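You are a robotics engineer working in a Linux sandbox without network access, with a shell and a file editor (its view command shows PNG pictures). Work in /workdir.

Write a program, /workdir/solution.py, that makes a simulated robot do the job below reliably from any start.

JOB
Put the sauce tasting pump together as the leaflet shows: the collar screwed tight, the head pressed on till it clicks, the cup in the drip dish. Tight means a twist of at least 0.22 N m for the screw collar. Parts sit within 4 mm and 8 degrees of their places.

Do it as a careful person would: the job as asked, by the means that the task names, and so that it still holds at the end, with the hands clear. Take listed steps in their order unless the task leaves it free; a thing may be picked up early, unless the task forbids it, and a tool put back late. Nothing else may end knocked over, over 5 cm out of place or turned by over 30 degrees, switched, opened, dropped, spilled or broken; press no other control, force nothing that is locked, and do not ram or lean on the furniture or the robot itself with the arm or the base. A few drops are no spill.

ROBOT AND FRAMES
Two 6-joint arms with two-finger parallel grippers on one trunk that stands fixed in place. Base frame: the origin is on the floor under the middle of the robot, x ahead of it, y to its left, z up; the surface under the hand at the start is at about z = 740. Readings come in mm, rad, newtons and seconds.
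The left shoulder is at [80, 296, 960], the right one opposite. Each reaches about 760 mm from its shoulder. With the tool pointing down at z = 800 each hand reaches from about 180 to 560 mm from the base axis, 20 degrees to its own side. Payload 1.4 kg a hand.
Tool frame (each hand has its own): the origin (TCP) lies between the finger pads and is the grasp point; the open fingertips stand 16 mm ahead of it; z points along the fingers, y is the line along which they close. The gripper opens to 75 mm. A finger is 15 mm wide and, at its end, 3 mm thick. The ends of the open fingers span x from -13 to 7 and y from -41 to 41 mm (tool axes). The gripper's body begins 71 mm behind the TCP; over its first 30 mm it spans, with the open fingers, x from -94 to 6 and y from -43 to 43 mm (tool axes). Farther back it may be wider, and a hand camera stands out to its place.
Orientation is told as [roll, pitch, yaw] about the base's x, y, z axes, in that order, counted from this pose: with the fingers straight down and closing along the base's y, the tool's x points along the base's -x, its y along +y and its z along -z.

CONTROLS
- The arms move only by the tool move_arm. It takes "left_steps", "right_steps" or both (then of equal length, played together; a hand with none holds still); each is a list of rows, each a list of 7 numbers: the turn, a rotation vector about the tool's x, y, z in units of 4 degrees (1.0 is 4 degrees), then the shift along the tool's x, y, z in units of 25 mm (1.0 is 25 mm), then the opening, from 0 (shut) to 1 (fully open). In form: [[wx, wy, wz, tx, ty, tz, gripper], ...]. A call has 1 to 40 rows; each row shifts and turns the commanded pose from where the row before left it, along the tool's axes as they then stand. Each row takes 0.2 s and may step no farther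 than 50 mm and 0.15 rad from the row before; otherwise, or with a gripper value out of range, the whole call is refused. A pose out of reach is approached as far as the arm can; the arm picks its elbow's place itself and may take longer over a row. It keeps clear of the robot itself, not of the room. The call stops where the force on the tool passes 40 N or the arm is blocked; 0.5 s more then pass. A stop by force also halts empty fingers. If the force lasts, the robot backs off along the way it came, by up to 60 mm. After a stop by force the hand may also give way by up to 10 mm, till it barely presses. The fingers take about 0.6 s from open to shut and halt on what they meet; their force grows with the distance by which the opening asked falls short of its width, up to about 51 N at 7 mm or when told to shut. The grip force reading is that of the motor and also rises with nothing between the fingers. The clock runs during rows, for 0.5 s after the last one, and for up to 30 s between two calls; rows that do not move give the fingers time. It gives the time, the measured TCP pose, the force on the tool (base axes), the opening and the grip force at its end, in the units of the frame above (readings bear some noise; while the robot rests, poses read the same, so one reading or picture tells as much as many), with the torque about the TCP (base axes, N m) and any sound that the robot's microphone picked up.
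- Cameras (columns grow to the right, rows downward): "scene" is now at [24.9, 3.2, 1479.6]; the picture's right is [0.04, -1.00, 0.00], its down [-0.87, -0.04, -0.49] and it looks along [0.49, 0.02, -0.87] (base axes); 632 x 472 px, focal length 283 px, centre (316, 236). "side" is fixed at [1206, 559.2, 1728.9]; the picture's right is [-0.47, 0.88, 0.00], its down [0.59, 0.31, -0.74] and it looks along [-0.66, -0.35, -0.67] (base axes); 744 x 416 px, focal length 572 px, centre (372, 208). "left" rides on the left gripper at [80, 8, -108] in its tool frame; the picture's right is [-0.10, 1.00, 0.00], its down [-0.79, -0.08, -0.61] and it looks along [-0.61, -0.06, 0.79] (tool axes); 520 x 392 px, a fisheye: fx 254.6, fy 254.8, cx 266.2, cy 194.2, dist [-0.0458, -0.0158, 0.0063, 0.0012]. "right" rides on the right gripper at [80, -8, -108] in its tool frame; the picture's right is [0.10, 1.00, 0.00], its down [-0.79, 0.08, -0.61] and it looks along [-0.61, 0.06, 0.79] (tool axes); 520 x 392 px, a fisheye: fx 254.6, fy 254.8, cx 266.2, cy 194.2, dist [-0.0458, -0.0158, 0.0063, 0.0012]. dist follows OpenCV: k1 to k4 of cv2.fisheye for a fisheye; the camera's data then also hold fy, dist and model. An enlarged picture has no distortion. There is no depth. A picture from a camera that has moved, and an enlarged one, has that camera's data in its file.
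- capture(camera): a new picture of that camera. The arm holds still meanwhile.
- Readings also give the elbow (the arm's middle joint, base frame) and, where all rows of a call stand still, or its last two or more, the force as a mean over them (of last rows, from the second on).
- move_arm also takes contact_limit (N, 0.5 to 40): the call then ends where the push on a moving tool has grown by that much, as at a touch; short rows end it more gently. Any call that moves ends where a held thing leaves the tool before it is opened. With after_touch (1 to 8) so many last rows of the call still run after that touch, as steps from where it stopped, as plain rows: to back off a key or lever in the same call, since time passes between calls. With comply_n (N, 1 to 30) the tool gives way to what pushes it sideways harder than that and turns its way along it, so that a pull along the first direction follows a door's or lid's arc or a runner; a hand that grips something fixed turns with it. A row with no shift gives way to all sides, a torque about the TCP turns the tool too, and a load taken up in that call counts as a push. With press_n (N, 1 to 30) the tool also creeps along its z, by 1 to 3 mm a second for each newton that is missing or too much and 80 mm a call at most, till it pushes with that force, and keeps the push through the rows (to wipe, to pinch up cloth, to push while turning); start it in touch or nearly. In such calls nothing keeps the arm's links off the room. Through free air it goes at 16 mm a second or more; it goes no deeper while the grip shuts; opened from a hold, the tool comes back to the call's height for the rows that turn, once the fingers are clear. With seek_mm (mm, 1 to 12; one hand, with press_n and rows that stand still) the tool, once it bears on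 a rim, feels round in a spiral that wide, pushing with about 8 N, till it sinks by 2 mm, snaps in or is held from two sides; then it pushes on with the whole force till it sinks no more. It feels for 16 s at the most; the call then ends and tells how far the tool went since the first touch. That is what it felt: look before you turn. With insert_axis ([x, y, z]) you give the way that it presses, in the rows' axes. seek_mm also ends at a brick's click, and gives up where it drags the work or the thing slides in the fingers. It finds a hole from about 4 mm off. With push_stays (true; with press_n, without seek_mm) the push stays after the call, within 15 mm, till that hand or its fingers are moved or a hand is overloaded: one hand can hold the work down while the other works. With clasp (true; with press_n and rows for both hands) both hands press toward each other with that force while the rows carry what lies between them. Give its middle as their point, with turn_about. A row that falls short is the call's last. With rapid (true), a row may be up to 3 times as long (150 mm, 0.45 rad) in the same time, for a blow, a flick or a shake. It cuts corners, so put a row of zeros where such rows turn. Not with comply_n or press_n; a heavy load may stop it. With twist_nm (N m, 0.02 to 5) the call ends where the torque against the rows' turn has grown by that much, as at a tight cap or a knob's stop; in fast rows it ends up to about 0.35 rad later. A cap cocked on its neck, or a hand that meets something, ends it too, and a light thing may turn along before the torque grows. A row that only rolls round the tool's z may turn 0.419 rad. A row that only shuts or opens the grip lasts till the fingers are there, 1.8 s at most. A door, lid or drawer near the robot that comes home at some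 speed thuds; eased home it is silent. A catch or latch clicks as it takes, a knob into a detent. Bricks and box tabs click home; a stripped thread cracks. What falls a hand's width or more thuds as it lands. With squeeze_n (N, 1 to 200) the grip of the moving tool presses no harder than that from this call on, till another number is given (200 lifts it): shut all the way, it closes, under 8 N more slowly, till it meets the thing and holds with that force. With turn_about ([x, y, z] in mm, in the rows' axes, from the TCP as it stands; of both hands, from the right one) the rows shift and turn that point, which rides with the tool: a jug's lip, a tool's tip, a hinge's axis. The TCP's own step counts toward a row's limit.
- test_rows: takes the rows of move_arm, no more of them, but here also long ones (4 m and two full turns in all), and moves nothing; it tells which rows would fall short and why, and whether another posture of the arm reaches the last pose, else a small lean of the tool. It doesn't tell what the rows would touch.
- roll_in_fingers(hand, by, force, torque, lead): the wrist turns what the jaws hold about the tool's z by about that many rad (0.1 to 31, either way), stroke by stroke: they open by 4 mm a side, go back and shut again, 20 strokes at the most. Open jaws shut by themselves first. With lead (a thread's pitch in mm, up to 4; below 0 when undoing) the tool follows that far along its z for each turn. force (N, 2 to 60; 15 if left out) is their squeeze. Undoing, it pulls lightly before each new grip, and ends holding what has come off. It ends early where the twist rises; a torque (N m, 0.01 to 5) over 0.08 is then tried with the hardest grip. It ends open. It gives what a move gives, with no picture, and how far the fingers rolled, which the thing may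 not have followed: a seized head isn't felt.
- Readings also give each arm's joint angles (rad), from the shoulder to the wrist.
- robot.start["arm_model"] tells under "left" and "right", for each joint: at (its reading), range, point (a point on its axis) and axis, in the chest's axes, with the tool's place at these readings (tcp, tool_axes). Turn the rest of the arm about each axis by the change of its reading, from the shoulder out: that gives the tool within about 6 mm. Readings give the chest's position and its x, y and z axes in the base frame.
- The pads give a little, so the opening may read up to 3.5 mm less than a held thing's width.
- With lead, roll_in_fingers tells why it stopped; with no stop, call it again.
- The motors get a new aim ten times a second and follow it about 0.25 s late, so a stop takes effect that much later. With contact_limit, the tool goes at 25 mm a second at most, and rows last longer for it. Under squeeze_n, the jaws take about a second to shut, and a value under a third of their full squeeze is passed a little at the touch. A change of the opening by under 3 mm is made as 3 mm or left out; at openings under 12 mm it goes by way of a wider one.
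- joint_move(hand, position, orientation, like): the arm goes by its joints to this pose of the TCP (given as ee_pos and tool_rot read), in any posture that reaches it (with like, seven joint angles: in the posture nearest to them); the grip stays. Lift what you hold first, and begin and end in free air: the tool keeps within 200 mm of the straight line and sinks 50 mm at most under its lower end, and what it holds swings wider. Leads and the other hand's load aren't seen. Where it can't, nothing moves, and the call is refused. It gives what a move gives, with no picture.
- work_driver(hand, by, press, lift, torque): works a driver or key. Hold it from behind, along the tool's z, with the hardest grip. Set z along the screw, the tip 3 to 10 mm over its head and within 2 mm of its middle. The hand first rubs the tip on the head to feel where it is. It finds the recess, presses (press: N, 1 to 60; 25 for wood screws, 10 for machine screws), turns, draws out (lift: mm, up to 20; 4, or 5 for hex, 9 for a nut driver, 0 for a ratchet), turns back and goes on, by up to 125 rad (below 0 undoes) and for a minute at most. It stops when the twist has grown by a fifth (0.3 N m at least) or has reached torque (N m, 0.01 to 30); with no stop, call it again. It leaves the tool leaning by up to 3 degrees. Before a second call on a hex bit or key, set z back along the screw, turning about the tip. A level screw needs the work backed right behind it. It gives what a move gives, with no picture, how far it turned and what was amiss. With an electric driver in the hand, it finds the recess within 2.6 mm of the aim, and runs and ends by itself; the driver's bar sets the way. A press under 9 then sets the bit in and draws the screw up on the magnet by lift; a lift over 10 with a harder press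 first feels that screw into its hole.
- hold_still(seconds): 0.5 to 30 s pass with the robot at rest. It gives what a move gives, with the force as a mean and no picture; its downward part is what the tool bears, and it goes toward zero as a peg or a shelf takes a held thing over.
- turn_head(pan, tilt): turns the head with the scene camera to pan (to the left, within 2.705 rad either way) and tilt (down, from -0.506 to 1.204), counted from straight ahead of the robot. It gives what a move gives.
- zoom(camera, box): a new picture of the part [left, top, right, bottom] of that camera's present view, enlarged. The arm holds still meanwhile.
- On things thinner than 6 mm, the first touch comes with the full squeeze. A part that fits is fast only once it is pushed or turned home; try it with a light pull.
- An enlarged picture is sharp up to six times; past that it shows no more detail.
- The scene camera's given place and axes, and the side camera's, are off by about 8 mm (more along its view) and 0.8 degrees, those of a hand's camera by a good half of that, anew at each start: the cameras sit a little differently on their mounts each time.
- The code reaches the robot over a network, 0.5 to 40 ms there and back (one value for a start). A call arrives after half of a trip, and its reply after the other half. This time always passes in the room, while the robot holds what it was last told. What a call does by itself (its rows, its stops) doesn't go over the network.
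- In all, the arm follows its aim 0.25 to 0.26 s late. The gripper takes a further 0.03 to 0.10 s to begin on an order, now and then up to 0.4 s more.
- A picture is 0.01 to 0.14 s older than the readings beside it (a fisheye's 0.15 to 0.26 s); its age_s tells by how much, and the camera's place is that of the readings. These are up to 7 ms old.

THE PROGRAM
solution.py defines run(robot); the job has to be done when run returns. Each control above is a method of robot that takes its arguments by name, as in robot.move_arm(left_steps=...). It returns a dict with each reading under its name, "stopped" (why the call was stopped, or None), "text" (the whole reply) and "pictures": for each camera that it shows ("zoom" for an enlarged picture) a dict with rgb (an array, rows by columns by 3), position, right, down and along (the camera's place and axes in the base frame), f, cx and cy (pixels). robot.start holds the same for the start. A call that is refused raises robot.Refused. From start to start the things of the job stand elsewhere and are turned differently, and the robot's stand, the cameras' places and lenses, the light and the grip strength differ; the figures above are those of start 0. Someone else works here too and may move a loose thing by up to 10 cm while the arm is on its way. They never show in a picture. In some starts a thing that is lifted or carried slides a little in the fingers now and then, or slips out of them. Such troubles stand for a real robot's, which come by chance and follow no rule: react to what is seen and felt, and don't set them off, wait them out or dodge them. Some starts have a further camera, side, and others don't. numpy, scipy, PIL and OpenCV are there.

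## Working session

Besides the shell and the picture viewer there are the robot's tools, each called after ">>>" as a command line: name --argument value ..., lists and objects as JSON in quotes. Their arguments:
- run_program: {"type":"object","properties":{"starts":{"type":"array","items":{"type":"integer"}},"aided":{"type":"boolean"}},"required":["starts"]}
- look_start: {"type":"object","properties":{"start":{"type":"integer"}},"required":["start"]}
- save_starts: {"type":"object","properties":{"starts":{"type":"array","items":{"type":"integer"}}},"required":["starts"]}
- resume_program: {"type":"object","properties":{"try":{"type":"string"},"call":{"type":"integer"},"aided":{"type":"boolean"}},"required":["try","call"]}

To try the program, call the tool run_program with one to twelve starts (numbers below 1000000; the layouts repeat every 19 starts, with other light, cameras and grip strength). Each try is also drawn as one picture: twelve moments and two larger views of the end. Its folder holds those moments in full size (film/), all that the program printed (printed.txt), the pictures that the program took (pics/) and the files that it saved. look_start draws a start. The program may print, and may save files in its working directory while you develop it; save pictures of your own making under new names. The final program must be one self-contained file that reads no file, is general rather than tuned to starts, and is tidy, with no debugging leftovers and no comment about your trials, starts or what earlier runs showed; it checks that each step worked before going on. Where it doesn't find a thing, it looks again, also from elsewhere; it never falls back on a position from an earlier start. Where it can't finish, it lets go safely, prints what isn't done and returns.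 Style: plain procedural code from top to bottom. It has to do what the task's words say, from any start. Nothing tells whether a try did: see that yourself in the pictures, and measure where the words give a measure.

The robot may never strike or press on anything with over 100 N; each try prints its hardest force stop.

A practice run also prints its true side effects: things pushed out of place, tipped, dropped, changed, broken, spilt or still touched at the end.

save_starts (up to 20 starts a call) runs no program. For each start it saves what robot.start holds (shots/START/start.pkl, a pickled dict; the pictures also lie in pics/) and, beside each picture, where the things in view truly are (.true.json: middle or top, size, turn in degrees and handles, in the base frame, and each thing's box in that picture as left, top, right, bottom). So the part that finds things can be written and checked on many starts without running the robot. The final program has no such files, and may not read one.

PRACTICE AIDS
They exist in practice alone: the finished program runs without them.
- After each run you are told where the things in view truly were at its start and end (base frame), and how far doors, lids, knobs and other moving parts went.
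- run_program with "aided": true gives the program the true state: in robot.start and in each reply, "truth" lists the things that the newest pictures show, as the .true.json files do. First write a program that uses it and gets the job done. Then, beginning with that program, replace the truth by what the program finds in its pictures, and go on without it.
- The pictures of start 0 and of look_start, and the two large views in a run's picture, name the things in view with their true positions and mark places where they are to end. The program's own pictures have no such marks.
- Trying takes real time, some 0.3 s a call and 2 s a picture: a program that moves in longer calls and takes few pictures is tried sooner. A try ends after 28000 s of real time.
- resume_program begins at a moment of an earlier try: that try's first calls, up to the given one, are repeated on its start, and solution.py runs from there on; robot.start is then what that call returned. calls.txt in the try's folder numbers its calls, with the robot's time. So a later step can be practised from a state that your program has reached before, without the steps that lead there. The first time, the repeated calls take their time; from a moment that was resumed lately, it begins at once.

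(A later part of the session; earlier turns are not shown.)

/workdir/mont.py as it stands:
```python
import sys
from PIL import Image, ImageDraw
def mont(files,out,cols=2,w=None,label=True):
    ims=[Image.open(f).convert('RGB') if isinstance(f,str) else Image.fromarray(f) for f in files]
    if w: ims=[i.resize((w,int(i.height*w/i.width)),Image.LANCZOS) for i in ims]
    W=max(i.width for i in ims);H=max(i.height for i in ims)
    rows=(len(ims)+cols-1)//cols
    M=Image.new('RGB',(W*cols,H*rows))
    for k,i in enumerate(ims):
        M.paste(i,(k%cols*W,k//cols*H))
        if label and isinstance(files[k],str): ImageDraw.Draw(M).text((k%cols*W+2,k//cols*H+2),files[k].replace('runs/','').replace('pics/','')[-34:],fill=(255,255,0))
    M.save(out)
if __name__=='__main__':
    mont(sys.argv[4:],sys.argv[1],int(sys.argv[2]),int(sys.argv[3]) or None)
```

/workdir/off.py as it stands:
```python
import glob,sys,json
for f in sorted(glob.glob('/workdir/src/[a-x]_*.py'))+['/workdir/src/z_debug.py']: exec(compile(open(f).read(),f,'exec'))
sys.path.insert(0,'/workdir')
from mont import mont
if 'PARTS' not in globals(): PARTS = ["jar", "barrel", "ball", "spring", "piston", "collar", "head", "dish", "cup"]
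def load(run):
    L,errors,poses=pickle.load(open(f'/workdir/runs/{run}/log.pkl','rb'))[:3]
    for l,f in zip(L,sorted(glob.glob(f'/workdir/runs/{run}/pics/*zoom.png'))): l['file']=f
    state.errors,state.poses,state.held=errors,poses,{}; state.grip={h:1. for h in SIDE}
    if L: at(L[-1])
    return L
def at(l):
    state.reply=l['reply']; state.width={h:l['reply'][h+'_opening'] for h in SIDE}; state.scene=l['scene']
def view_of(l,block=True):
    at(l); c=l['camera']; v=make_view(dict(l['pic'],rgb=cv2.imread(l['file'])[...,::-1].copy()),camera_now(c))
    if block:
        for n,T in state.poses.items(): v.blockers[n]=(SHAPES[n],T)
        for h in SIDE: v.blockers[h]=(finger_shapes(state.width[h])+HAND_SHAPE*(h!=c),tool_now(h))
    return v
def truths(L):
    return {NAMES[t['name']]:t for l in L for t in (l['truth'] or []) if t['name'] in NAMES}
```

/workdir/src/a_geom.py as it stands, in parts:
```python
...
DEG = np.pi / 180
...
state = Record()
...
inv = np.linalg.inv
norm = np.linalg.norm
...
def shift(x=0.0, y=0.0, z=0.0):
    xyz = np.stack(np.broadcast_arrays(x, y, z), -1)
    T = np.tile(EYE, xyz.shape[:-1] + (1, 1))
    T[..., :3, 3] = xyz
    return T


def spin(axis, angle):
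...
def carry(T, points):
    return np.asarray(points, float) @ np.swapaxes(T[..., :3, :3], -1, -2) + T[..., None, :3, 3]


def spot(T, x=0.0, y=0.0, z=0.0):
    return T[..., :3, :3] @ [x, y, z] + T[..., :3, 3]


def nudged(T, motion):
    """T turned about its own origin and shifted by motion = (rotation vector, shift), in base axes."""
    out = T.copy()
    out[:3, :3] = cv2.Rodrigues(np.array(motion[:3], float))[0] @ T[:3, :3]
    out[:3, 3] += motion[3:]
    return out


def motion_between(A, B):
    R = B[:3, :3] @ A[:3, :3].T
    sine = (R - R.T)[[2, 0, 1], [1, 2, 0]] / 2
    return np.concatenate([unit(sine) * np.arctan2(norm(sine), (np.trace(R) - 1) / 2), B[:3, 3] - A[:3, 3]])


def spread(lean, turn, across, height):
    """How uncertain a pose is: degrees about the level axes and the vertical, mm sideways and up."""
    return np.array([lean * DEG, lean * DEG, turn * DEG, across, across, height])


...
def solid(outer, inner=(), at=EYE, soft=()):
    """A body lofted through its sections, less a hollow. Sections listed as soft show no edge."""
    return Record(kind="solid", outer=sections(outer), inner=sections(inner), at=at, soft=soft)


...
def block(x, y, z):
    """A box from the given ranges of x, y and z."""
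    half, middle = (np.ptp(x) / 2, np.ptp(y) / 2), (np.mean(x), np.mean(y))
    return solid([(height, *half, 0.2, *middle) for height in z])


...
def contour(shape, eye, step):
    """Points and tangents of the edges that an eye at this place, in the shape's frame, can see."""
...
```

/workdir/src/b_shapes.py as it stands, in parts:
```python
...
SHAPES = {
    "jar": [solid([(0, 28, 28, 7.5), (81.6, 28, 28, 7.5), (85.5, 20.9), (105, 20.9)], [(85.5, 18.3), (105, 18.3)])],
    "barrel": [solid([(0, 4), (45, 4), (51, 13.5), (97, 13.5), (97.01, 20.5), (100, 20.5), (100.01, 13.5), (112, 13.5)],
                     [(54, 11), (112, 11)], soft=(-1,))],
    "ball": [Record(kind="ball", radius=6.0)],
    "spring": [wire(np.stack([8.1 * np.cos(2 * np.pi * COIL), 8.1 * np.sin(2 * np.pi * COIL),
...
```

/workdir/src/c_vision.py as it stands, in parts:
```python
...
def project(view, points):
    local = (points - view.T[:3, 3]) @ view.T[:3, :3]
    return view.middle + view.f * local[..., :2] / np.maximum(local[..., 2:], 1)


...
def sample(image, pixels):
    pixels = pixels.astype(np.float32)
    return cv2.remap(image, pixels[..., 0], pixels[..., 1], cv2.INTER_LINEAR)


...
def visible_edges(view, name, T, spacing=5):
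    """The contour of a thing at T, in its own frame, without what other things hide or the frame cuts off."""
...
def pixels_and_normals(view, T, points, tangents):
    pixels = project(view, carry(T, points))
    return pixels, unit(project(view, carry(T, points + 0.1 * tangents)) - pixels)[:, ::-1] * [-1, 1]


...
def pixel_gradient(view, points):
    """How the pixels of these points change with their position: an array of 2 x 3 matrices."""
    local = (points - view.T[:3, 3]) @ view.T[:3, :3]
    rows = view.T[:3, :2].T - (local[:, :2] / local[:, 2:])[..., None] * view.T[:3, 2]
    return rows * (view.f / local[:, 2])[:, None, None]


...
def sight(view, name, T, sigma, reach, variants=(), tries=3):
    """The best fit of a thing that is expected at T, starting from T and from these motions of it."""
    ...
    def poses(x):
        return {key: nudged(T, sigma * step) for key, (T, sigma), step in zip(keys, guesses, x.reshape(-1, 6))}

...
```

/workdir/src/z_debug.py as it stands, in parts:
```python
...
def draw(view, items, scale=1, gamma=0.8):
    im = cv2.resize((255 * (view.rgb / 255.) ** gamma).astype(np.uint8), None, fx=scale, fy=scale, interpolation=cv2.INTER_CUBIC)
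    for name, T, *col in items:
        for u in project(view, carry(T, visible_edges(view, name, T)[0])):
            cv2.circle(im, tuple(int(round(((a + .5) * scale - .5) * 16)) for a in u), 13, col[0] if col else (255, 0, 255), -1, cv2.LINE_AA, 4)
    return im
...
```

View /workdir/m.png

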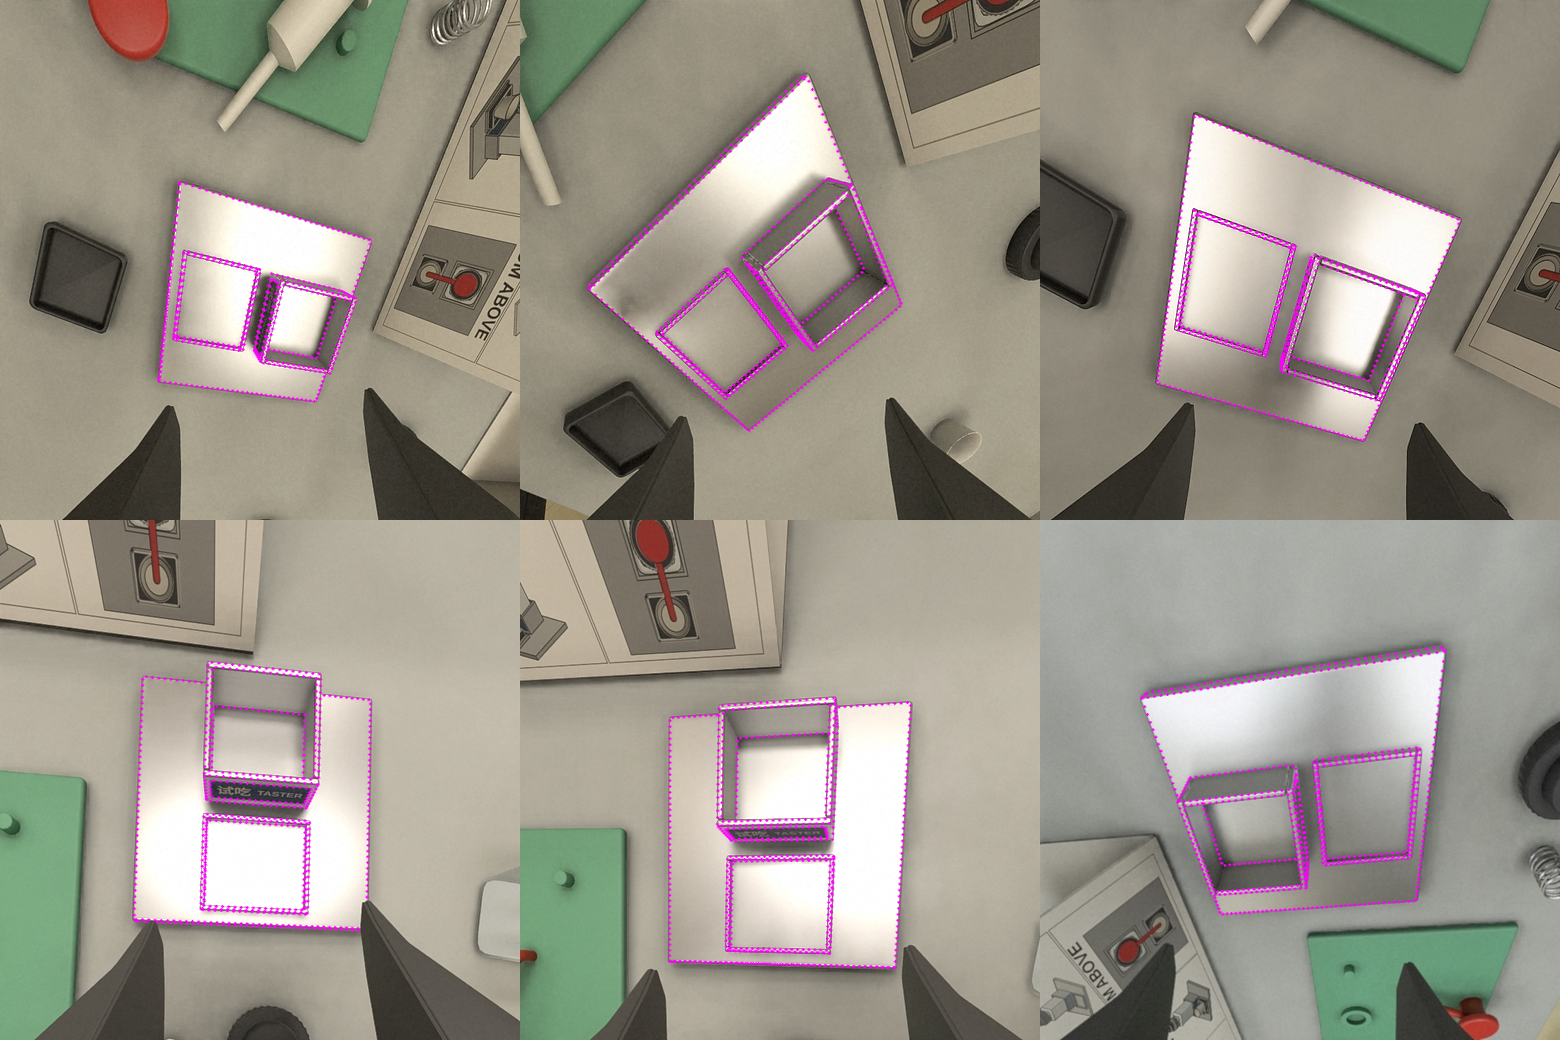

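>>> run_program --starts '[20,21,22,24,25,26,27,28,29]' --aided true

```text
start 20: the program ran to its end; ended at 206 s after 140 calls; force stops 0; side effects: none; picture: runs/011_start20/film.png
truly, at the start (base frame, mm): square pump jar middle [462.0, -265.0, 792.0], turned 147.0 degrees; pump barrel middle [315.0, 197.0, 761.0], turned 48.0 degrees; valve ball middle [229.0, 81.0, 754.0], turned -109.0 degrees; pump spring middle [449.0, 135.0, 758.0], turned 19.0 degrees; pump piston middle [468.0, 27.0, 773.0], turned -121.0 degrees; drip dish middle [309.0, -334.0, 748.0], turned -25.0 degrees; tasting cup middle [542.0, -381.0, 758.0], turned 57.0 degrees; screw collar middle [570.0, -296.0, 754.0], turned 153.0 degrees; pump head middle [439.0, 338.0, 756.0], turned -174.0 degrees; pump stand middle [408.0, -100.0, 760.0], turned -90.0 degrees; drying board middle [311.0, 136.0, 767.0], turned -87.0 degrees
truly, at the end (base frame, mm): square pump jar middle [462.0, -265.0, 792.0], turned 147.0 degrees; pump barrel middle [315.0, 197.0, 761.0], turned 48.0 degrees; valve ball middle [229.0, 81.0, 754.0], turned -109.0 degrees; pump spring middle [449.0, 135.0, 758.0], turned 19.0 degrees; pump piston middle [468.0, 27.0, 773.0], turned -121.0 degrees; drip dish middle [309.0, -334.0, 748.0], turned -25.0 degrees; tasting cup middle [542.0, -381.0, 758.0], turned 57.0 degrees; screw collar middle [570.0, -296.0, 754.0], turned 153.0 degrees; pump head middle [439.0, 338.0, 756.0], turned -174.0 degrees
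no leaflet
left [-0.15 -1.46  2.48 -2.32 -1.78  0.25  0.06 -0.4   0.53  0.45 -0.02 -0.03  0.15  0.08] [-0.08 -1.32 -8.57]
right [-2.14 -1.41  1.21 -0.56 -2.95  0.84  0.06 -0.16  1.01  0.92 -0.01  0.02 -0.27 -0.02] [-4.13 -1.7   9.3 ]
[ 0.    0.   -0.01  6.01 -3.43  0.  ] 129

start 21: the program ran to its end; ended at 200 s after 140 calls; force stops 0; side effects: none; picture: runs/011_start21/film.png
truly, at the start (base frame, mm): square pump jar middle [520.0, -61.0, 792.0], turned -114.0 degrees; pump barrel middle [410.0, 337.0, 753.0], turned -166.0 degrees; valve ball middle [249.0, 118.0, 746.0], turned -176.0 degrees; pump spring middle [209.0, 487.0, 758.0], turned -11.0 degrees; pump piston middle [244.0, -49.0, 773.0], turned 104.0 degrees; drip dish middle [233.0, -149.0, 748.0], turned 48.0 degrees; tasting cup middle [458.0, -203.0, 758.0], turned 176.0 degrees; screw collar middle [218.0, -265.0, 754.0], turned 87.0 degrees; pump head middle [401.0, 166.0, 756.0], turned 92.0 degrees; pump stand middle [358.0, 50.0, 760.0], turned -90.0 degrees; drying board middle [250.0, 277.0, 767.0], turned -98.0 degrees; pump leaflet middle [564.0, 290.0, 873.0], turned -90.0 degrees
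truly, at the end (base frame, mm): square pump jar middle [520.0, -61.0, 792.0], turned -114.0 degrees; pump barrel middle [410.0, 337.0, 753.0], turned -166.0 degrees; valve ball middle [249.0, 118.0, 746.0], turned -176.0 degrees; pump spring middle [209.0, 487.0, 758.0], turned -11.0 degrees; pump piston middle [244.0, -49.0, 773.0], turned 104.0 degrees; drip dish middle [233.0, -149.0, 748.0], turned 48.0 degrees; tasting cup middle [458.0, -203.0, 758.0], turned 176.0 degrees; screw collar middle [218.0, -265.0, 754.0], turned 87.0 degrees; pump head middle [401.0, 166.0, 756.0], turned 92.0 degrees; pump leaflet middle [564.0, 290.0, 873.0], turned -90.0 degrees; drying board middle [250.0, 277.0, 767.0], turned -98.0 degrees
left [-0.36 -1.22  0.44 -0.76  1.35  2.72  0.08 -0.09  1.08  0.69  0.07 -0.44  0.35  0.15] [-6.28 -0.25 -2.89]
right [ 0.45 -0.06  0.47 -2.09  0.5   1.93 -0.03 -0.12  1.    0.83  0.05 -0.16 -0.44 -0.17] [-3.29 -2.33 -2.5 ]
[0.   0.   0.01 6.57 3.06 0.  ] 125

start 22: the program ran to its end; ended at 201 s after 140 calls; force stops 0; side effects: none; picture: runs/011_start22/film.png
truly, at the start (base frame, mm): square pump jar middle [296.0, -77.0, 792.0], turned -36.0 degrees; pump barrel middle [411.0, 504.0, 753.0], turned -155.0 degrees; valve ball middle [226.0, 472.0, 746.0], turned 168.0 degrees; pump spring middle [314.0, 353.0, 766.0], turned -106.0 degrees; pump piston middle [311.0, 410.0, 781.0], turned 123.0 degrees; drip dish middle [272.0, -262.0, 748.0], turned 41.0 degrees; tasting cup middle [467.0, -91.0, 758.0], turned 171.0 degrees; screw collar middle [186.0, -115.0, 754.0], turned -21.0 degrees; pump head middle [407.0, 215.0, 756.0], turned -92.0 degrees; drying board middle [320.0, 345.0, 767.0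], turned -90.0 degrees; pump stand middle [358.0, 100.0, 760.0], turned -90.0 degrees; pump leaflet middle [564.0, 340.0, 873.0], turned -90.0 degrees
truly, at the end (base frame, mm): square pump jar middle [296.0, -77.0, 792.0], turned -36.0 degrees; pump barrel middle [411.0, 504.0, 753.0], turned -155.0 degrees; valve ball middle [226.0, 472.0, 746.0], turned 168.0 degrees; pump spring middle [314.0, 353.0, 766.0], turned -106.0 degrees; pump piston middle [311.0, 410.0, 781.0], turned 123.0 degrees; drip dish middle [272.0, -262.0, 748.0], turned 41.0 degrees; tasting cup middle [467.0, -91.0, 758.0], turned 171.0 degrees; screw collar middle [186.0, -115.0, 754.0], turned -21.0 degrees; pump head middle [407.0, 215.0, 756.0], turned -92.0 degrees; drying board middle [320.0, 345.0, 767.0], turned -90.0 degrees; pump leaflet middle [564.0, 340.0, 873.0], turned -90.0 degrees
left [-1.95 -0.63  2.96  0.34 -1.62 -0.93  0.03 -0.63  0.99  0.46 -0.02  0.17 -0.2   0.19] [-0.84  0.93 -1.89]
right [ 0.54 -1.6   1.48 -1.82 -0.64  1.5   0.13 -0.41  1.31  0.44  0.05 -0.02  0.23 -0.14] [ 3.35  2.66 -1.73]
[0.   0.   0.02 4.19 6.85 0.  ] 125

start 24: the program ran to its end; ended at 199 s after 137 calls; force stops 0; side effects: none; picture: runs/011_start24/film.png
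truly, at the start (base frame, mm): square pump jar middle [504.0, -321.0, 792.0], turned -172.0 degrees; pump barrel middle [204.0, -10.0, 753.0], turned 5.0 degrees; valve ball middle [364.0, 215.0, 754.0], turned -62.0 degrees; pump spring middle [227.0, 211.0, 758.0], turned 143.0 degrees; pump piston middle [346.0, 344.0, 773.0], turned -109.0 degrees; drip dish middle [195.0, -384.0, 748.0], turned 134.0 degrees; tasting cup middle [467.0, -440.0, 758.0], turned 178.0 degrees; screw collar middle [268.0, -234.0, 754.0], turned 171.0 degrees; pump head middle [383.0, 92.0, 764.0], turned -67.0 degrees; pump stand middle [358.0, -100.0, 760.0], turned -90.0 degrees; drying board middle [356.0, 143.0, 767.0], turned -91.0 degrees; pump leaflet middle [567.0, 144.0, 873.0], turned -92.0 degrees
truly, at the end (base frame, mm): square pump jar middle [504.0, -321.0, 792.0], turned -172.0 degrees; pump barrel middle [204.0, -10.0, 753.0], turned 5.0 degrees; pump spring middle [227.0, 211.0, 758.0], turned 143.0 degrees; pump piston middle [346.0, 344.0, 773.0], turned -109.0 degrees; drip dish middle [195.0, -384.0, 748.0], turned 134.0 degrees; tasting cup middle [467.0, -440.0, 758.0], turned 178.0 degrees; screw collar middle [268.0, -234.0, 754.0], turned 171.0 degrees; pump head middle [383.0, 92.0, 764.0], turned -67.0 degrees
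left [-0.46 -1.7   0.36 -0.52 -1.66  1.85  0.14  0.02  0.71  0.42 -0.04  0.06 -0.48  0.04] [-1.12  1.19  6.93]
right [ 0.25 -0.54 -1.37  0.53  1.5  -2.73  0.05  0.18  1.33 -0.37  0.04  0.67 -0.12  0.14] [-5.38 -1.69 -4.17]
[ 0.    0.    0.    0.26 -2.85  0.  ] 120

start 25: the program ran to its end; ended at 208 s after 137 calls; force stops 0; side effects: none; picture: runs/011_start25/film.png
truly, at the start (base frame, mm): square pump jar middle [512.0, -207.0, 792.0], turned -15.0 degrees; pump barrel middle [291.0, 120.0, 761.0], turned -95.0 degrees; valve ball middle [237.0, 65.0, 746.0], turned -50.0 degrees; pump spring middle [486.0, 113.0, 758.0], turned 91.0 degrees; pump piston middle [464.0, 58.0, 773.0], turned -92.0 degrees; drip dish middle [438.0, -391.0, 748.0], turned -38.0 degrees; tasting cup middle [408.0, -230.0, 758.0], turned 15.0 degrees; screw collar middle [305.0, -270.0, 754.0], turned 129.0 degrees; pump head middle [362.0, 299.0, 762.0], turned -139.0 degrees; drying board middle [370.0, 195.0, 767.0], turned -90.0 degrees; pump stand middle [408.0, -50.0, 760.0], turned -90.0 degrees; pump leaflet middle [613.0, 171.0, 873.0], turned -91.0 degrees
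truly, at the end (base frame, mm): square pump jar middle [512.0, -207.0, 792.0], turned -15.0 degrees; pump barrel middle [291.0, 120.0, 761.0], turned -95.0 degrees; valve ball middle [237.0, 65.0, 746.0], turned -50.0 degrees; pump spring middle [486.0, 113.0, 758.0], turned 91.0 degrees; pump piston middle [464.0, 58.0, 773.0], turned -92.0 degrees; drip dish middle [438.0, -391.0, 748.0], turned -38.0 degrees; tasting cup middle [408.0, -230.0, 758.0], turned 15.0 degrees; screw collar middle [305.0, -270.0, 754.0], turned 129.0 degrees; pump head middle [362.0, 299.0, 762.0], turned -139.0 degrees; drying board middle [370.0, 195.0, 767.0], turned -90.0 degrees; pump leaflet middle [613.0, 171.0, 873.0], turned -91.0 degrees
left [-1.15  0.29 -0.41  4.04  1.47 -1.32  0.01 -0.12  0.88  0.21 -0.02  0.39 -0.14 -0.32] [ 0.03 -3.6  -0.02]
right [ 1.49 -0.98 -0.36 -0.39  0.78  0.61  0.05  0.08  0.93  0.1   0.02  0.23 -0.4  -0.16] [ 2.89 -1.9   0.81]
[ 0.    0.    0.03 -4.34  9.33  0.  ] 127

start 26: the program ran to its end; ended at 203 s after 137 calls; force stops 0; side effects: none; picture: runs/011_start26/film.png
truly, at the start (base frame, mm): square pump jar middle [295.0, -86.0, 792.0], turned 113.0 degrees; pump barrel middle [432.0, 223.0, 761.0], turned 104.0 degrees; valve ball middle [240.0, 76.0, 746.0], turned -46.0 degrees; pump spring middle [258.0, 134.0, 758.0], turned -17.0 degrees; pump piston middle [404.0, 317.0, 781.0], turned -92.0 degrees; drip dish middle [387.0, -211.0, 748.0], turned 68.0 degrees; tasting cup middle [554.0, -213.0, 758.0], turned 137.0 degrees; screw collar middle [560.0, -62.0, 754.0], turned 166.0 degrees; pump head middle [318.0, 493.0, 756.0], turned -143.0 degrees; drying board middle [389.0, 269.0, 767.0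], turned -82.0 degrees; pump stand middle [408.0, 50.0, 760.0], turned -90.0 degrees; pump leaflet middle [614.0, 290.0, 873.0], turned -90.0 degrees
truly, at the end (base frame, mm): square pump jar middle [295.0, -86.0, 792.0], turned 113.0 degrees; pump barrel middle [432.0, 223.0, 761.0], turned 104.0 degrees; valve ball middle [240.0, 76.0, 746.0], turned -46.0 degrees; pump spring middle [258.0, 134.0, 758.0], turned -17.0 degrees; pump piston middle [404.0, 317.0, 781.0], turned -92.0 degrees; drip dish middle [387.0, -211.0, 748.0], turned 68.0 degrees; tasting cup middle [554.0, -213.0, 758.0], turned 137.0 degrees; screw collar middle [560.0, -62.0, 754.0], turned 166.0 degrees; pump head middle [318.0, 493.0, 756.0], turned -143.0 degrees; drying board middle [389.0, 269.0, 767.0], turned -82.0 degrees; pump leaflet middle [614.0, 290.0, 873.0], turned -90.0 degrees
left [-0.83 -1.19  0.19  2.51  1.26  2.36  0.07  0.1   0.83  1.04  0.03 -0.03 -0.3   0.02] [-2.95 -3.84 -0.91]
right [ 1.66 -1.01  2.08  0.51  1.75 -3.4   0.13 -0.62  1.47  0.21 -0.02  0.4   0.08 -0.04] [-7.8   0.61 -5.56]
[ 0.    0.    0.03 -7.94  7.8   0.  ] 128

start 27: the program ran to its end; ended at 197 s after 138 calls; force stops 0; side effects: none; picture: runs/011_start27/film.png
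truly, at the start (base frame, mm): square pump jar middle [520.0, -301.0, 792.0], turned -129.0 degrees; pump barrel middle [296.0, 14.0, 758.0], turned -85.0 degrees; valve ball middle [229.0, 246.0, 746.0], turned 129.0 degrees; pump spring middle [260.0, -89.0, 758.0], turned 133.0 degrees; pump piston middle [427.0, 73.0, 773.0], turned -165.0 degrees; drip dish middle [310.0, -412.0, 748.0], turned 26.0 degrees; tasting cup middle [366.0, -209.0, 758.0], turned -90.0 degrees; screw collar middle [567.0, -185.0, 754.0], turned 118.0 degrees; pump head middle [416.0, 169.0, 764.0], turned -119.0 degrees; pump stand middle [408.0, -50.0, 760.0], turned -90.0 degrees; drying board middle [384.0, 243.0, 767.0], turned -104.0 degrees; pump leaflet middle [609.0, 180.0, 873.0], turned -91.0 degrees
truly, at the end (base frame, mm): square pump jar middle [520.0, -301.0, 792.0], turned -129.0 degrees; pump barrel middle [296.0, 14.0, 758.0], turned -85.0 degrees; valve ball middle [229.0, 246.0, 746.0], turned 129.0 degrees; pump spring middle [260.0, -89.0, 758.0], turned 133.0 degrees; pump piston middle [427.0, 73.0, 773.0], turned -165.0 degrees; drip dish middle [310.0, -412.0, 748.0], turned 26.0 degrees; tasting cup middle [366.0, -209.0, 758.0], turned -90.0 degrees; screw collar middle [567.0, -185.0, 754.0], turned 118.0 degrees; pump head middle [416.0, 169.0, 764.0], turned -119.0 degrees; drying board middle [384.0, 243.0, 767.0], turned -104.0 degrees
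left [-0.04 -2.02  1.34 -1.   -1.47 -2.12  0.11 -0.05  0.77  1.11  0.02 -0.16 -0.12 -0.37] [-3.02 -0.97 -2.1 ]
right [ 0.3   0.64 -0.    1.13  1.76 -2.89 -0.09 -0.12  1.34  0.35  0.01 -0.08  0.08  0.22] [-3.62 -1.66 -2.76]
[ 0.    0.   -0.   -2.92 -3.06  0.  ] 123

start 28: the program ran to its end; ended at 206 s after 142 calls; force stops 0; side effects: none; picture: runs/011_start28/film.png
truly, at the start (base frame, mm): square pump jar middle [577.0, -102.0, 792.0], turned 33.0 degrees; pump barrel middle [507.0, 315.0, 756.0], turned -29.0 degrees; valve ball middle [349.0, 190.0, 746.0], turned -65.0 degrees; pump spring middle [379.0, 315.0, 766.0], turned 107.0 degrees; pump piston middle [434.0, 499.0, 773.0], turned 74.0 degrees; drip dish middle [376.0, -71.0, 748.0], turned -110.0 degrees; tasting cup middle [466.0, -104.0, 758.0], turned 2.0 degrees; screw collar middle [301.0, 106.0, 754.0], turned -106.0 degrees; pump head middle [473.0, 228.0, 762.0], turned 96.0 degrees; drying board middle [407.0, 325.0, 767.0], turned -81.0 degrees; pump stand middle [458.0, 100.0, 760.0], turned -90.0 degrees; pump leaflet middle [660.0, 367.0, 873.0], turned -90.0 degrees
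truly, at the end (base frame, mm): square pump jar middle [577.0, -102.0, 792.0], turned 33.0 degrees; pump barrel middle [507.0, 315.0, 756.0], turned -29.0 degrees; valve ball middle [349.0, 190.0, 746.0], turned -65.0 degrees; pump spring middle [379.0, 315.0, 766.0], turned 107.0 degrees; pump piston middle [434.0, 499.0, 773.0], turned 74.0 degrees; drip dish middle [376.0, -71.0, 748.0], turned -110.0 degrees; tasting cup middle [466.0, -104.0, 758.0], turned 2.0 degrees; screw collar middle [323.0, 26.0, 754.0], turned -111.0 degrees; pump head middle [473.0, 228.0, 762.0], turned 96.0 degrees; drying board middle [407.0, 325.0, 767.0], turned -81.0 degrees; pump leaflet middle [660.0, 367.0, 873.0], turned -90.0 degrees
left [ 0.32 -1.5   0.48 -1.12 -0.36 -0.27  0.07 -0.04  1.01  0.49  0.03 -0.17 -0.11 -0.18] [ 1.08  1.27 -1.16]
right [-0.82 -1.58  2.39 -0.19 -0.81 -1.19  0.07 -0.29  0.54  1.    0.03 -0.43  0.1   0.2 ] [-3.65 -2.21  0.82]
[ 0.   0.  -0.   1.8 -3.9  0. ] 116

start 29: the program ran to its end; ended at 210 s after 139 calls; force stops 0; side effects: none; picture: runs/011_start29/film.png
truly, at the start (base frame, mm): square pump jar middle [385.0, -275.0, 792.0], turned 171.0 degrees; pump barrel middle [426.0, 308.0, 753.0], turned -123.0 degrees; valve ball middle [354.0, 329.0, 746.0], turned -30.0 degrees; pump spring middle [370.0, 51.0, 758.0], turned -119.0 degrees; pump piston middle [292.0, 100.0, 781.0], turned -78.0 degrees; drip dish middle [369.0, -409.0, 748.0], turned -36.0 degrees; tasting cup middle [505.0, -211.0, 758.0], turned 39.0 degrees; screw collar middle [605.0, -195.0, 754.0], turned 134.0 degrees; pump head middle [242.0, 188.0, 756.0], turned 122.0 degrees; drying board middle [320.0, 195.0, 767.0], turned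 -90.0 degrees; pump leaflet middle [558.0, 163.0, 873.0], turned -89.0 degrees; pump stand middle [358.0, -50.0, 760.0], turned -90.0 degrees
truly, at the end (base frame, mm): square pump jar middle [385.0, -275.0, 792.0], turned 171.0 degrees; pump barrel middle [426.0, 308.0, 753.0], turned -123.0 degrees; valve ball middle [354.0, 329.0, 746.0], turned -30.0 degrees; pump spring middle [370.0, 51.0, 758.0], turned -119.0 degrees; pump piston middle [292.0, 100.0, 781.0], turned -78.0 degrees; drip dish middle [369.0, -409.0, 748.0], turned -36.0 degrees; tasting cup middle [505.0, -211.0, 758.0], turned 39.0 degrees; screw collar middle [605.0, -195.0, 754.0], turned 134.0 degrees; pump head middle [242.0, 188.0, 756.0], turned 122.0 degrees; drying board middle [320.0, 195.0, 767.0], turned -90.0 degrees; pump leaflet middle [558.0, 163.0, 873.0], turned -89.0 degrees
left [ 1.05 -0.41 -0.78 -0.36 -0.03 -0.69  0.06 -0.    0.9   0.9  -0.06  0.03 -0.13  0.05] [-0.55 -0.03 -0.31]
right [-2.05  0.27 -2.59  3.68 -0.03  0.95  0.04  0.36  1.04  0.21  0.04  0.39  0.17 -0.21] [1.14 1.16 0.34]
[ 0.    0.   -0.03 -2.71 -7.52  0.  ] 122
```

```bash
cd /workdir && cat > shp.py <<'E'
exec(open('/workdir/off.py').read())
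RUNS=sorted(r.split('/')[-1] for r in glob.glob('/workdir/runs/01[0-2]_*'))
def refine_shape(name,fn,g,obs,widths=(2,2,1.5,1.2,1,1),gs=1.0,free=None,sig=spread(1,1,3,3)):
    """obs: list of [view, T, prior]"""
    g=np.array(g,float); free=list(range(len(g))) if free is None else free
    for w in widths:
        Hg=np.eye(len(free))/gs**2; bg=np.zeros(len(free)); back=[]; qs=[]
        sh=fn(g); shs=[fn(g+1e-4*np.eye(len(g))[k]) for k in free]
        for o in obs:
            v,T,prior=o; SHAPES[name]=sh
            P,D,_=visible_edges(v,name,T); uv,n=pixels_and_normals(v,T,P,D); eye=spot(inv(T)@v.T); cols=[]
            for s in shs:
                P2=contour(s,eye,5*norm(eye)/v.f)[0]; j=cdist(P,P2).argmin(1)
                d=((project(v,carry(T,P2[j]))-uv)*n).sum(1)/1e-4; d[np.abs(d)>60]=0; cols.append(d)
            Dm=np.array(cols).T
            s=np.arange(-np.ceil(2.5*w)-1,np.ceil(2.5*w)+1.1,0.5); pr=uv[:,None]+n[:,None]*s[:,None]
            gx,gy,(nx,ny)=sample(v.gx,pr),sample(v.gy,pr),n.T[...,None,None]
            a,b=(np.sqrt((x*x).mean(-1)) for x in(gx*nx+gy*ny,gx*ny-gy*nx)); G=np.maximum(a-b,0)
            peak=(G[:,1:-1]>=G[:,:-2])&(G[:,1:-1]>G[:,2:])
            i=np.argmax(peak*np.tanh(G[:,1:-1]/2.4)*np.exp(-s[1:-1]**2/(2*w*w)),1)+1; k=np.arange(len(P))
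            a,b,c=G[k,i-1],G[k,i],G[k,i+1]; e=-(s[i]+0.25*np.clip((a-c)/np.minimum(a-2*b+c,-1e-6),-1,1))
            st=np.tanh(b)**2*peak[k,i-1]; X=carry(T,P); pull=np.einsum('ni,nij->nj',n,pixel_gradient(v,X))
            J=np.column_stack([np.cross(X-spot(T),pull),pull])*sig
            W=st/(1+(e/w)**2)**2*.5; qs.append((st*np.exp(-e**2/3)).mean())
            A=J.T@(J*W[:,None])+np.eye(6); B=J.T@(Dm*W[:,None]); ba=J.T@(W*e)+motion_between(prior,T)/sig
            Ai=inv(A); Hg+=Dm.T@(Dm*W[:,None])-B.T@Ai@B; bg+=Dm.T@(W*e)-B.T@Ai@ba; back.append((Ai,B,ba))
        dg=-np.linalg.solve(Hg,bg); g[free]+=dg
        for o,(Ai,B,ba) in zip(obs,back): o[1]=nudged(o[1],-Ai@(ba+B@dg)*sig)
    print(name,round(np.mean(qs),3),g); SHAPES[name]=fn(g)
    return g
def slim(v): v.layers=None; v.blockers={k:b for k,b in v.blockers.items()}; return v
E
cat > t.py <<'E'
exec(open('shp.py').read())
def stand(g):
    x0,x1,hy,t,so,si,H,fx,fa,fb,fw,fh,lz,lh,lw=g
    return [block((x0,x1),(-hy,hy),(0,t)),solid([(t,so,so,.2),(H,so,so,.2)],[(t,si,si,.2),(H,si,si,.2)]),
      solid([(t,fa,fb,.2),(fh,fa,fb,.2)],[(t,fa-fw,fb-fw,.2),(fh,fa-fw,fb-fw,.2)],shift(fx)),solid([(0,lh,lw,.2)],at=shift(-so-.3,0,lz)@spin('y',-90*DEG))]
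obs=[]
for run in RUNS[::2]:
    L=load(run); ST=state.poses['stand']
    for l in [l for l in L if l['tag']=='cal' and abs(l['pic']['cy']-260)>150][1::2]:
        v=view_of(l); s=sight(v,'stand',ST,spread(1,1,5,5),6); obs.append([slim(v),s.T,s.T])
print(len(obs))
g=[-110.5,44.5,75,9.2,32.5,30,40,-73,29.7,33.7,1.7,14.2,25.2,10.1,29.6]
g=refine_shape('stand',stand,g,obs,free=[0,1,3,4,5,6,7,8,9,10,11,12,13,14])
g=refine_shape('stand',stand,g,obs,widths=(1,1,1),free=[0,1,3,4,5,6,7,8,9,10,11,12,13,14])
o=obs[1]; im=draw(o[0],[('stand',o[1])],4); u=(project(o[0],spot(o[1],-40,0,20))*4).astype(int)
mont([im[u[1]-380:u[1]+380,u[0]-380:u[0]+380],cv2.resize(o[0].rgb,None,fx=4,fy=4,interpolation=cv2.INTER_CUBIC)[u[1]-380:u[1]+380,u[0]-380:u[0]+380]],'m.png',2)
E
time python3 t.py
```

```text
42
stand 0.837 [-110.87   44.83   75.      4.19   32.5    30.22   34.92  -73.29   29.63   33.67    1.6     9.48   19.57    9.86   29.35]
stand 0.843 [-110.89   44.84   75.      3.13   32.46   30.24   33.88  -73.31   29.63   33.68    1.6     8.47   18.47    9.87   29.33]
real	1m1.499s
user	0m57.801s
sys	0m0.552s
```

View /workdir/m.png

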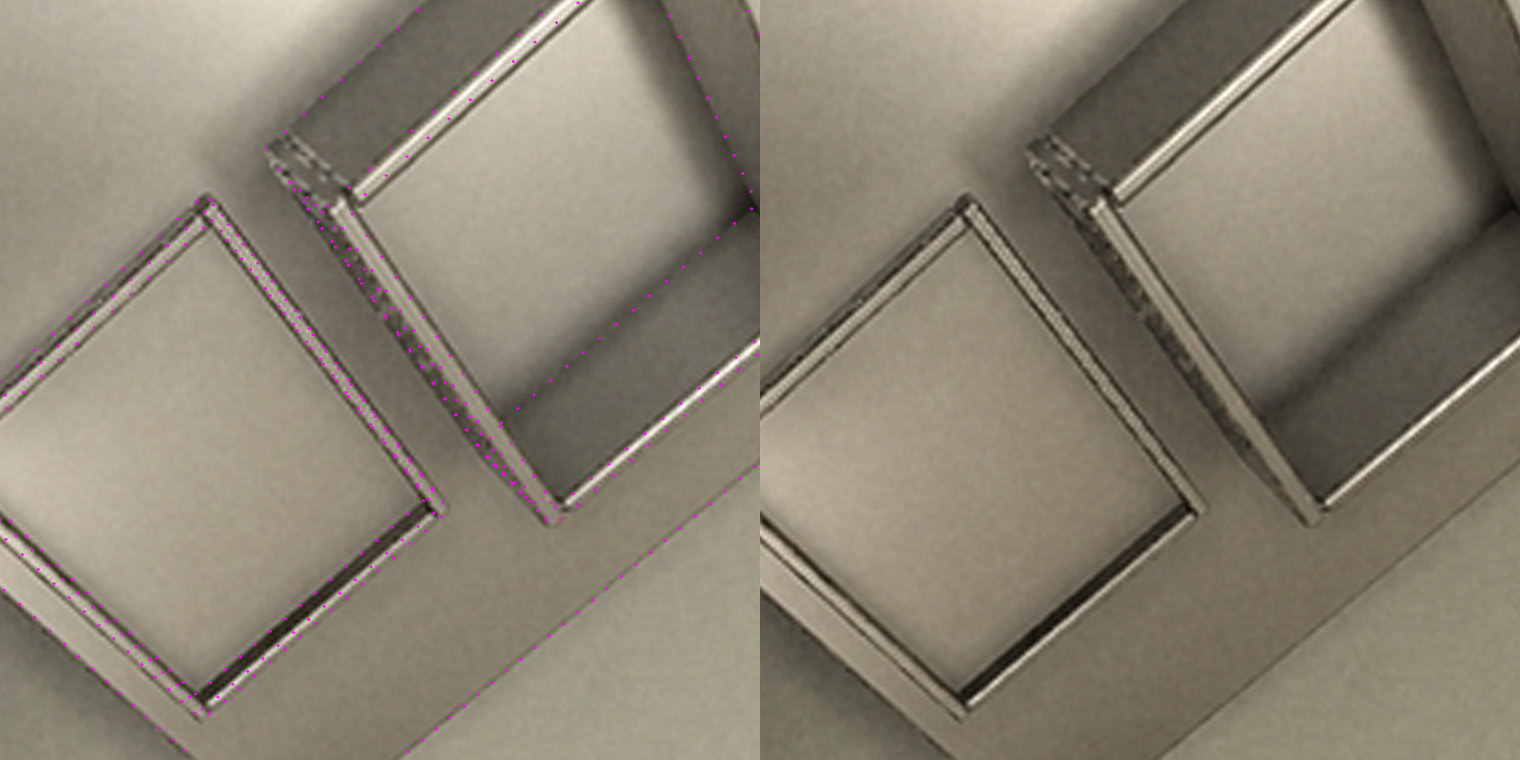

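```bash
cd /workdir && cat > t.py <<'E'
exec(open('shp.py').read())
def stand(g):
    x0,x1,hy,t,so,si,H,fx,fa,fb,fw,fh,lz,lh,lw,zb,fl,sb,sib=g
    return [block((x0,x1),(-hy,hy),(zb,t)),solid([(fl,sb,sb,.2),(H,so,so,.2)],[(fl,sib,sib,.2),(H,si,si,.2)]),
      solid([(fl,fa,fb,.2),(fh,fa,fb,.2)],[(fl,fa-fw,fb-fw,.2),(fh,fa-fw,fb-fw,.2)],shift(fx)),solid([(0,lh,lw,.2)],at=shift(-so-.3,0,lz)@spin('y',-90*DEG))]
obs=[]
for run in RUNS[::2]:
    L=load(run); ST=state.poses['stand']
    for l in [l for l in L if l['tag']=='cal' and abs(l['pic']['cy']-260)>150][1::2]:
        v=view_of(l); s=sight(v,'stand',ST,spread(1,1,5,5),6); obs.append([slim(v),s.T,s.T])
g=[-110.5,44.5,75,9.2,32.5,30,39.8,-73,29.7,33.7,1.7,14.5,25,10,29.4,.8,9.9,32.5,29.6]
free=[0,1,3,4,5,7,8,9,10,11,12,13,14,15,16,17,18]
g=refine_shape('stand',stand,g,obs,free=free,sig=spread(1,1,3,3))
g=refine_shape('stand',stand,g,obs,widths=(1,1,1),free=free)
E
time python3 t.py
```

```text
stand 0.875 [-111.06   44.47   75.      9.45   32.36   30.27   39.8   -73.44   29.64   33.67    1.63   14.74   24.25    9.79   29.38    9.45    9.78   33.11   29.75]
stand 0.875 [-111.06   44.47   75.      9.45   32.35   30.28   39.8   -73.44   29.64   33.67    1.64   14.76   24.25    9.8    29.37    9.48    9.76   33.09   29.75]
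real	1m8.404s
user	1m5.390s
sys	0m0.420s
```

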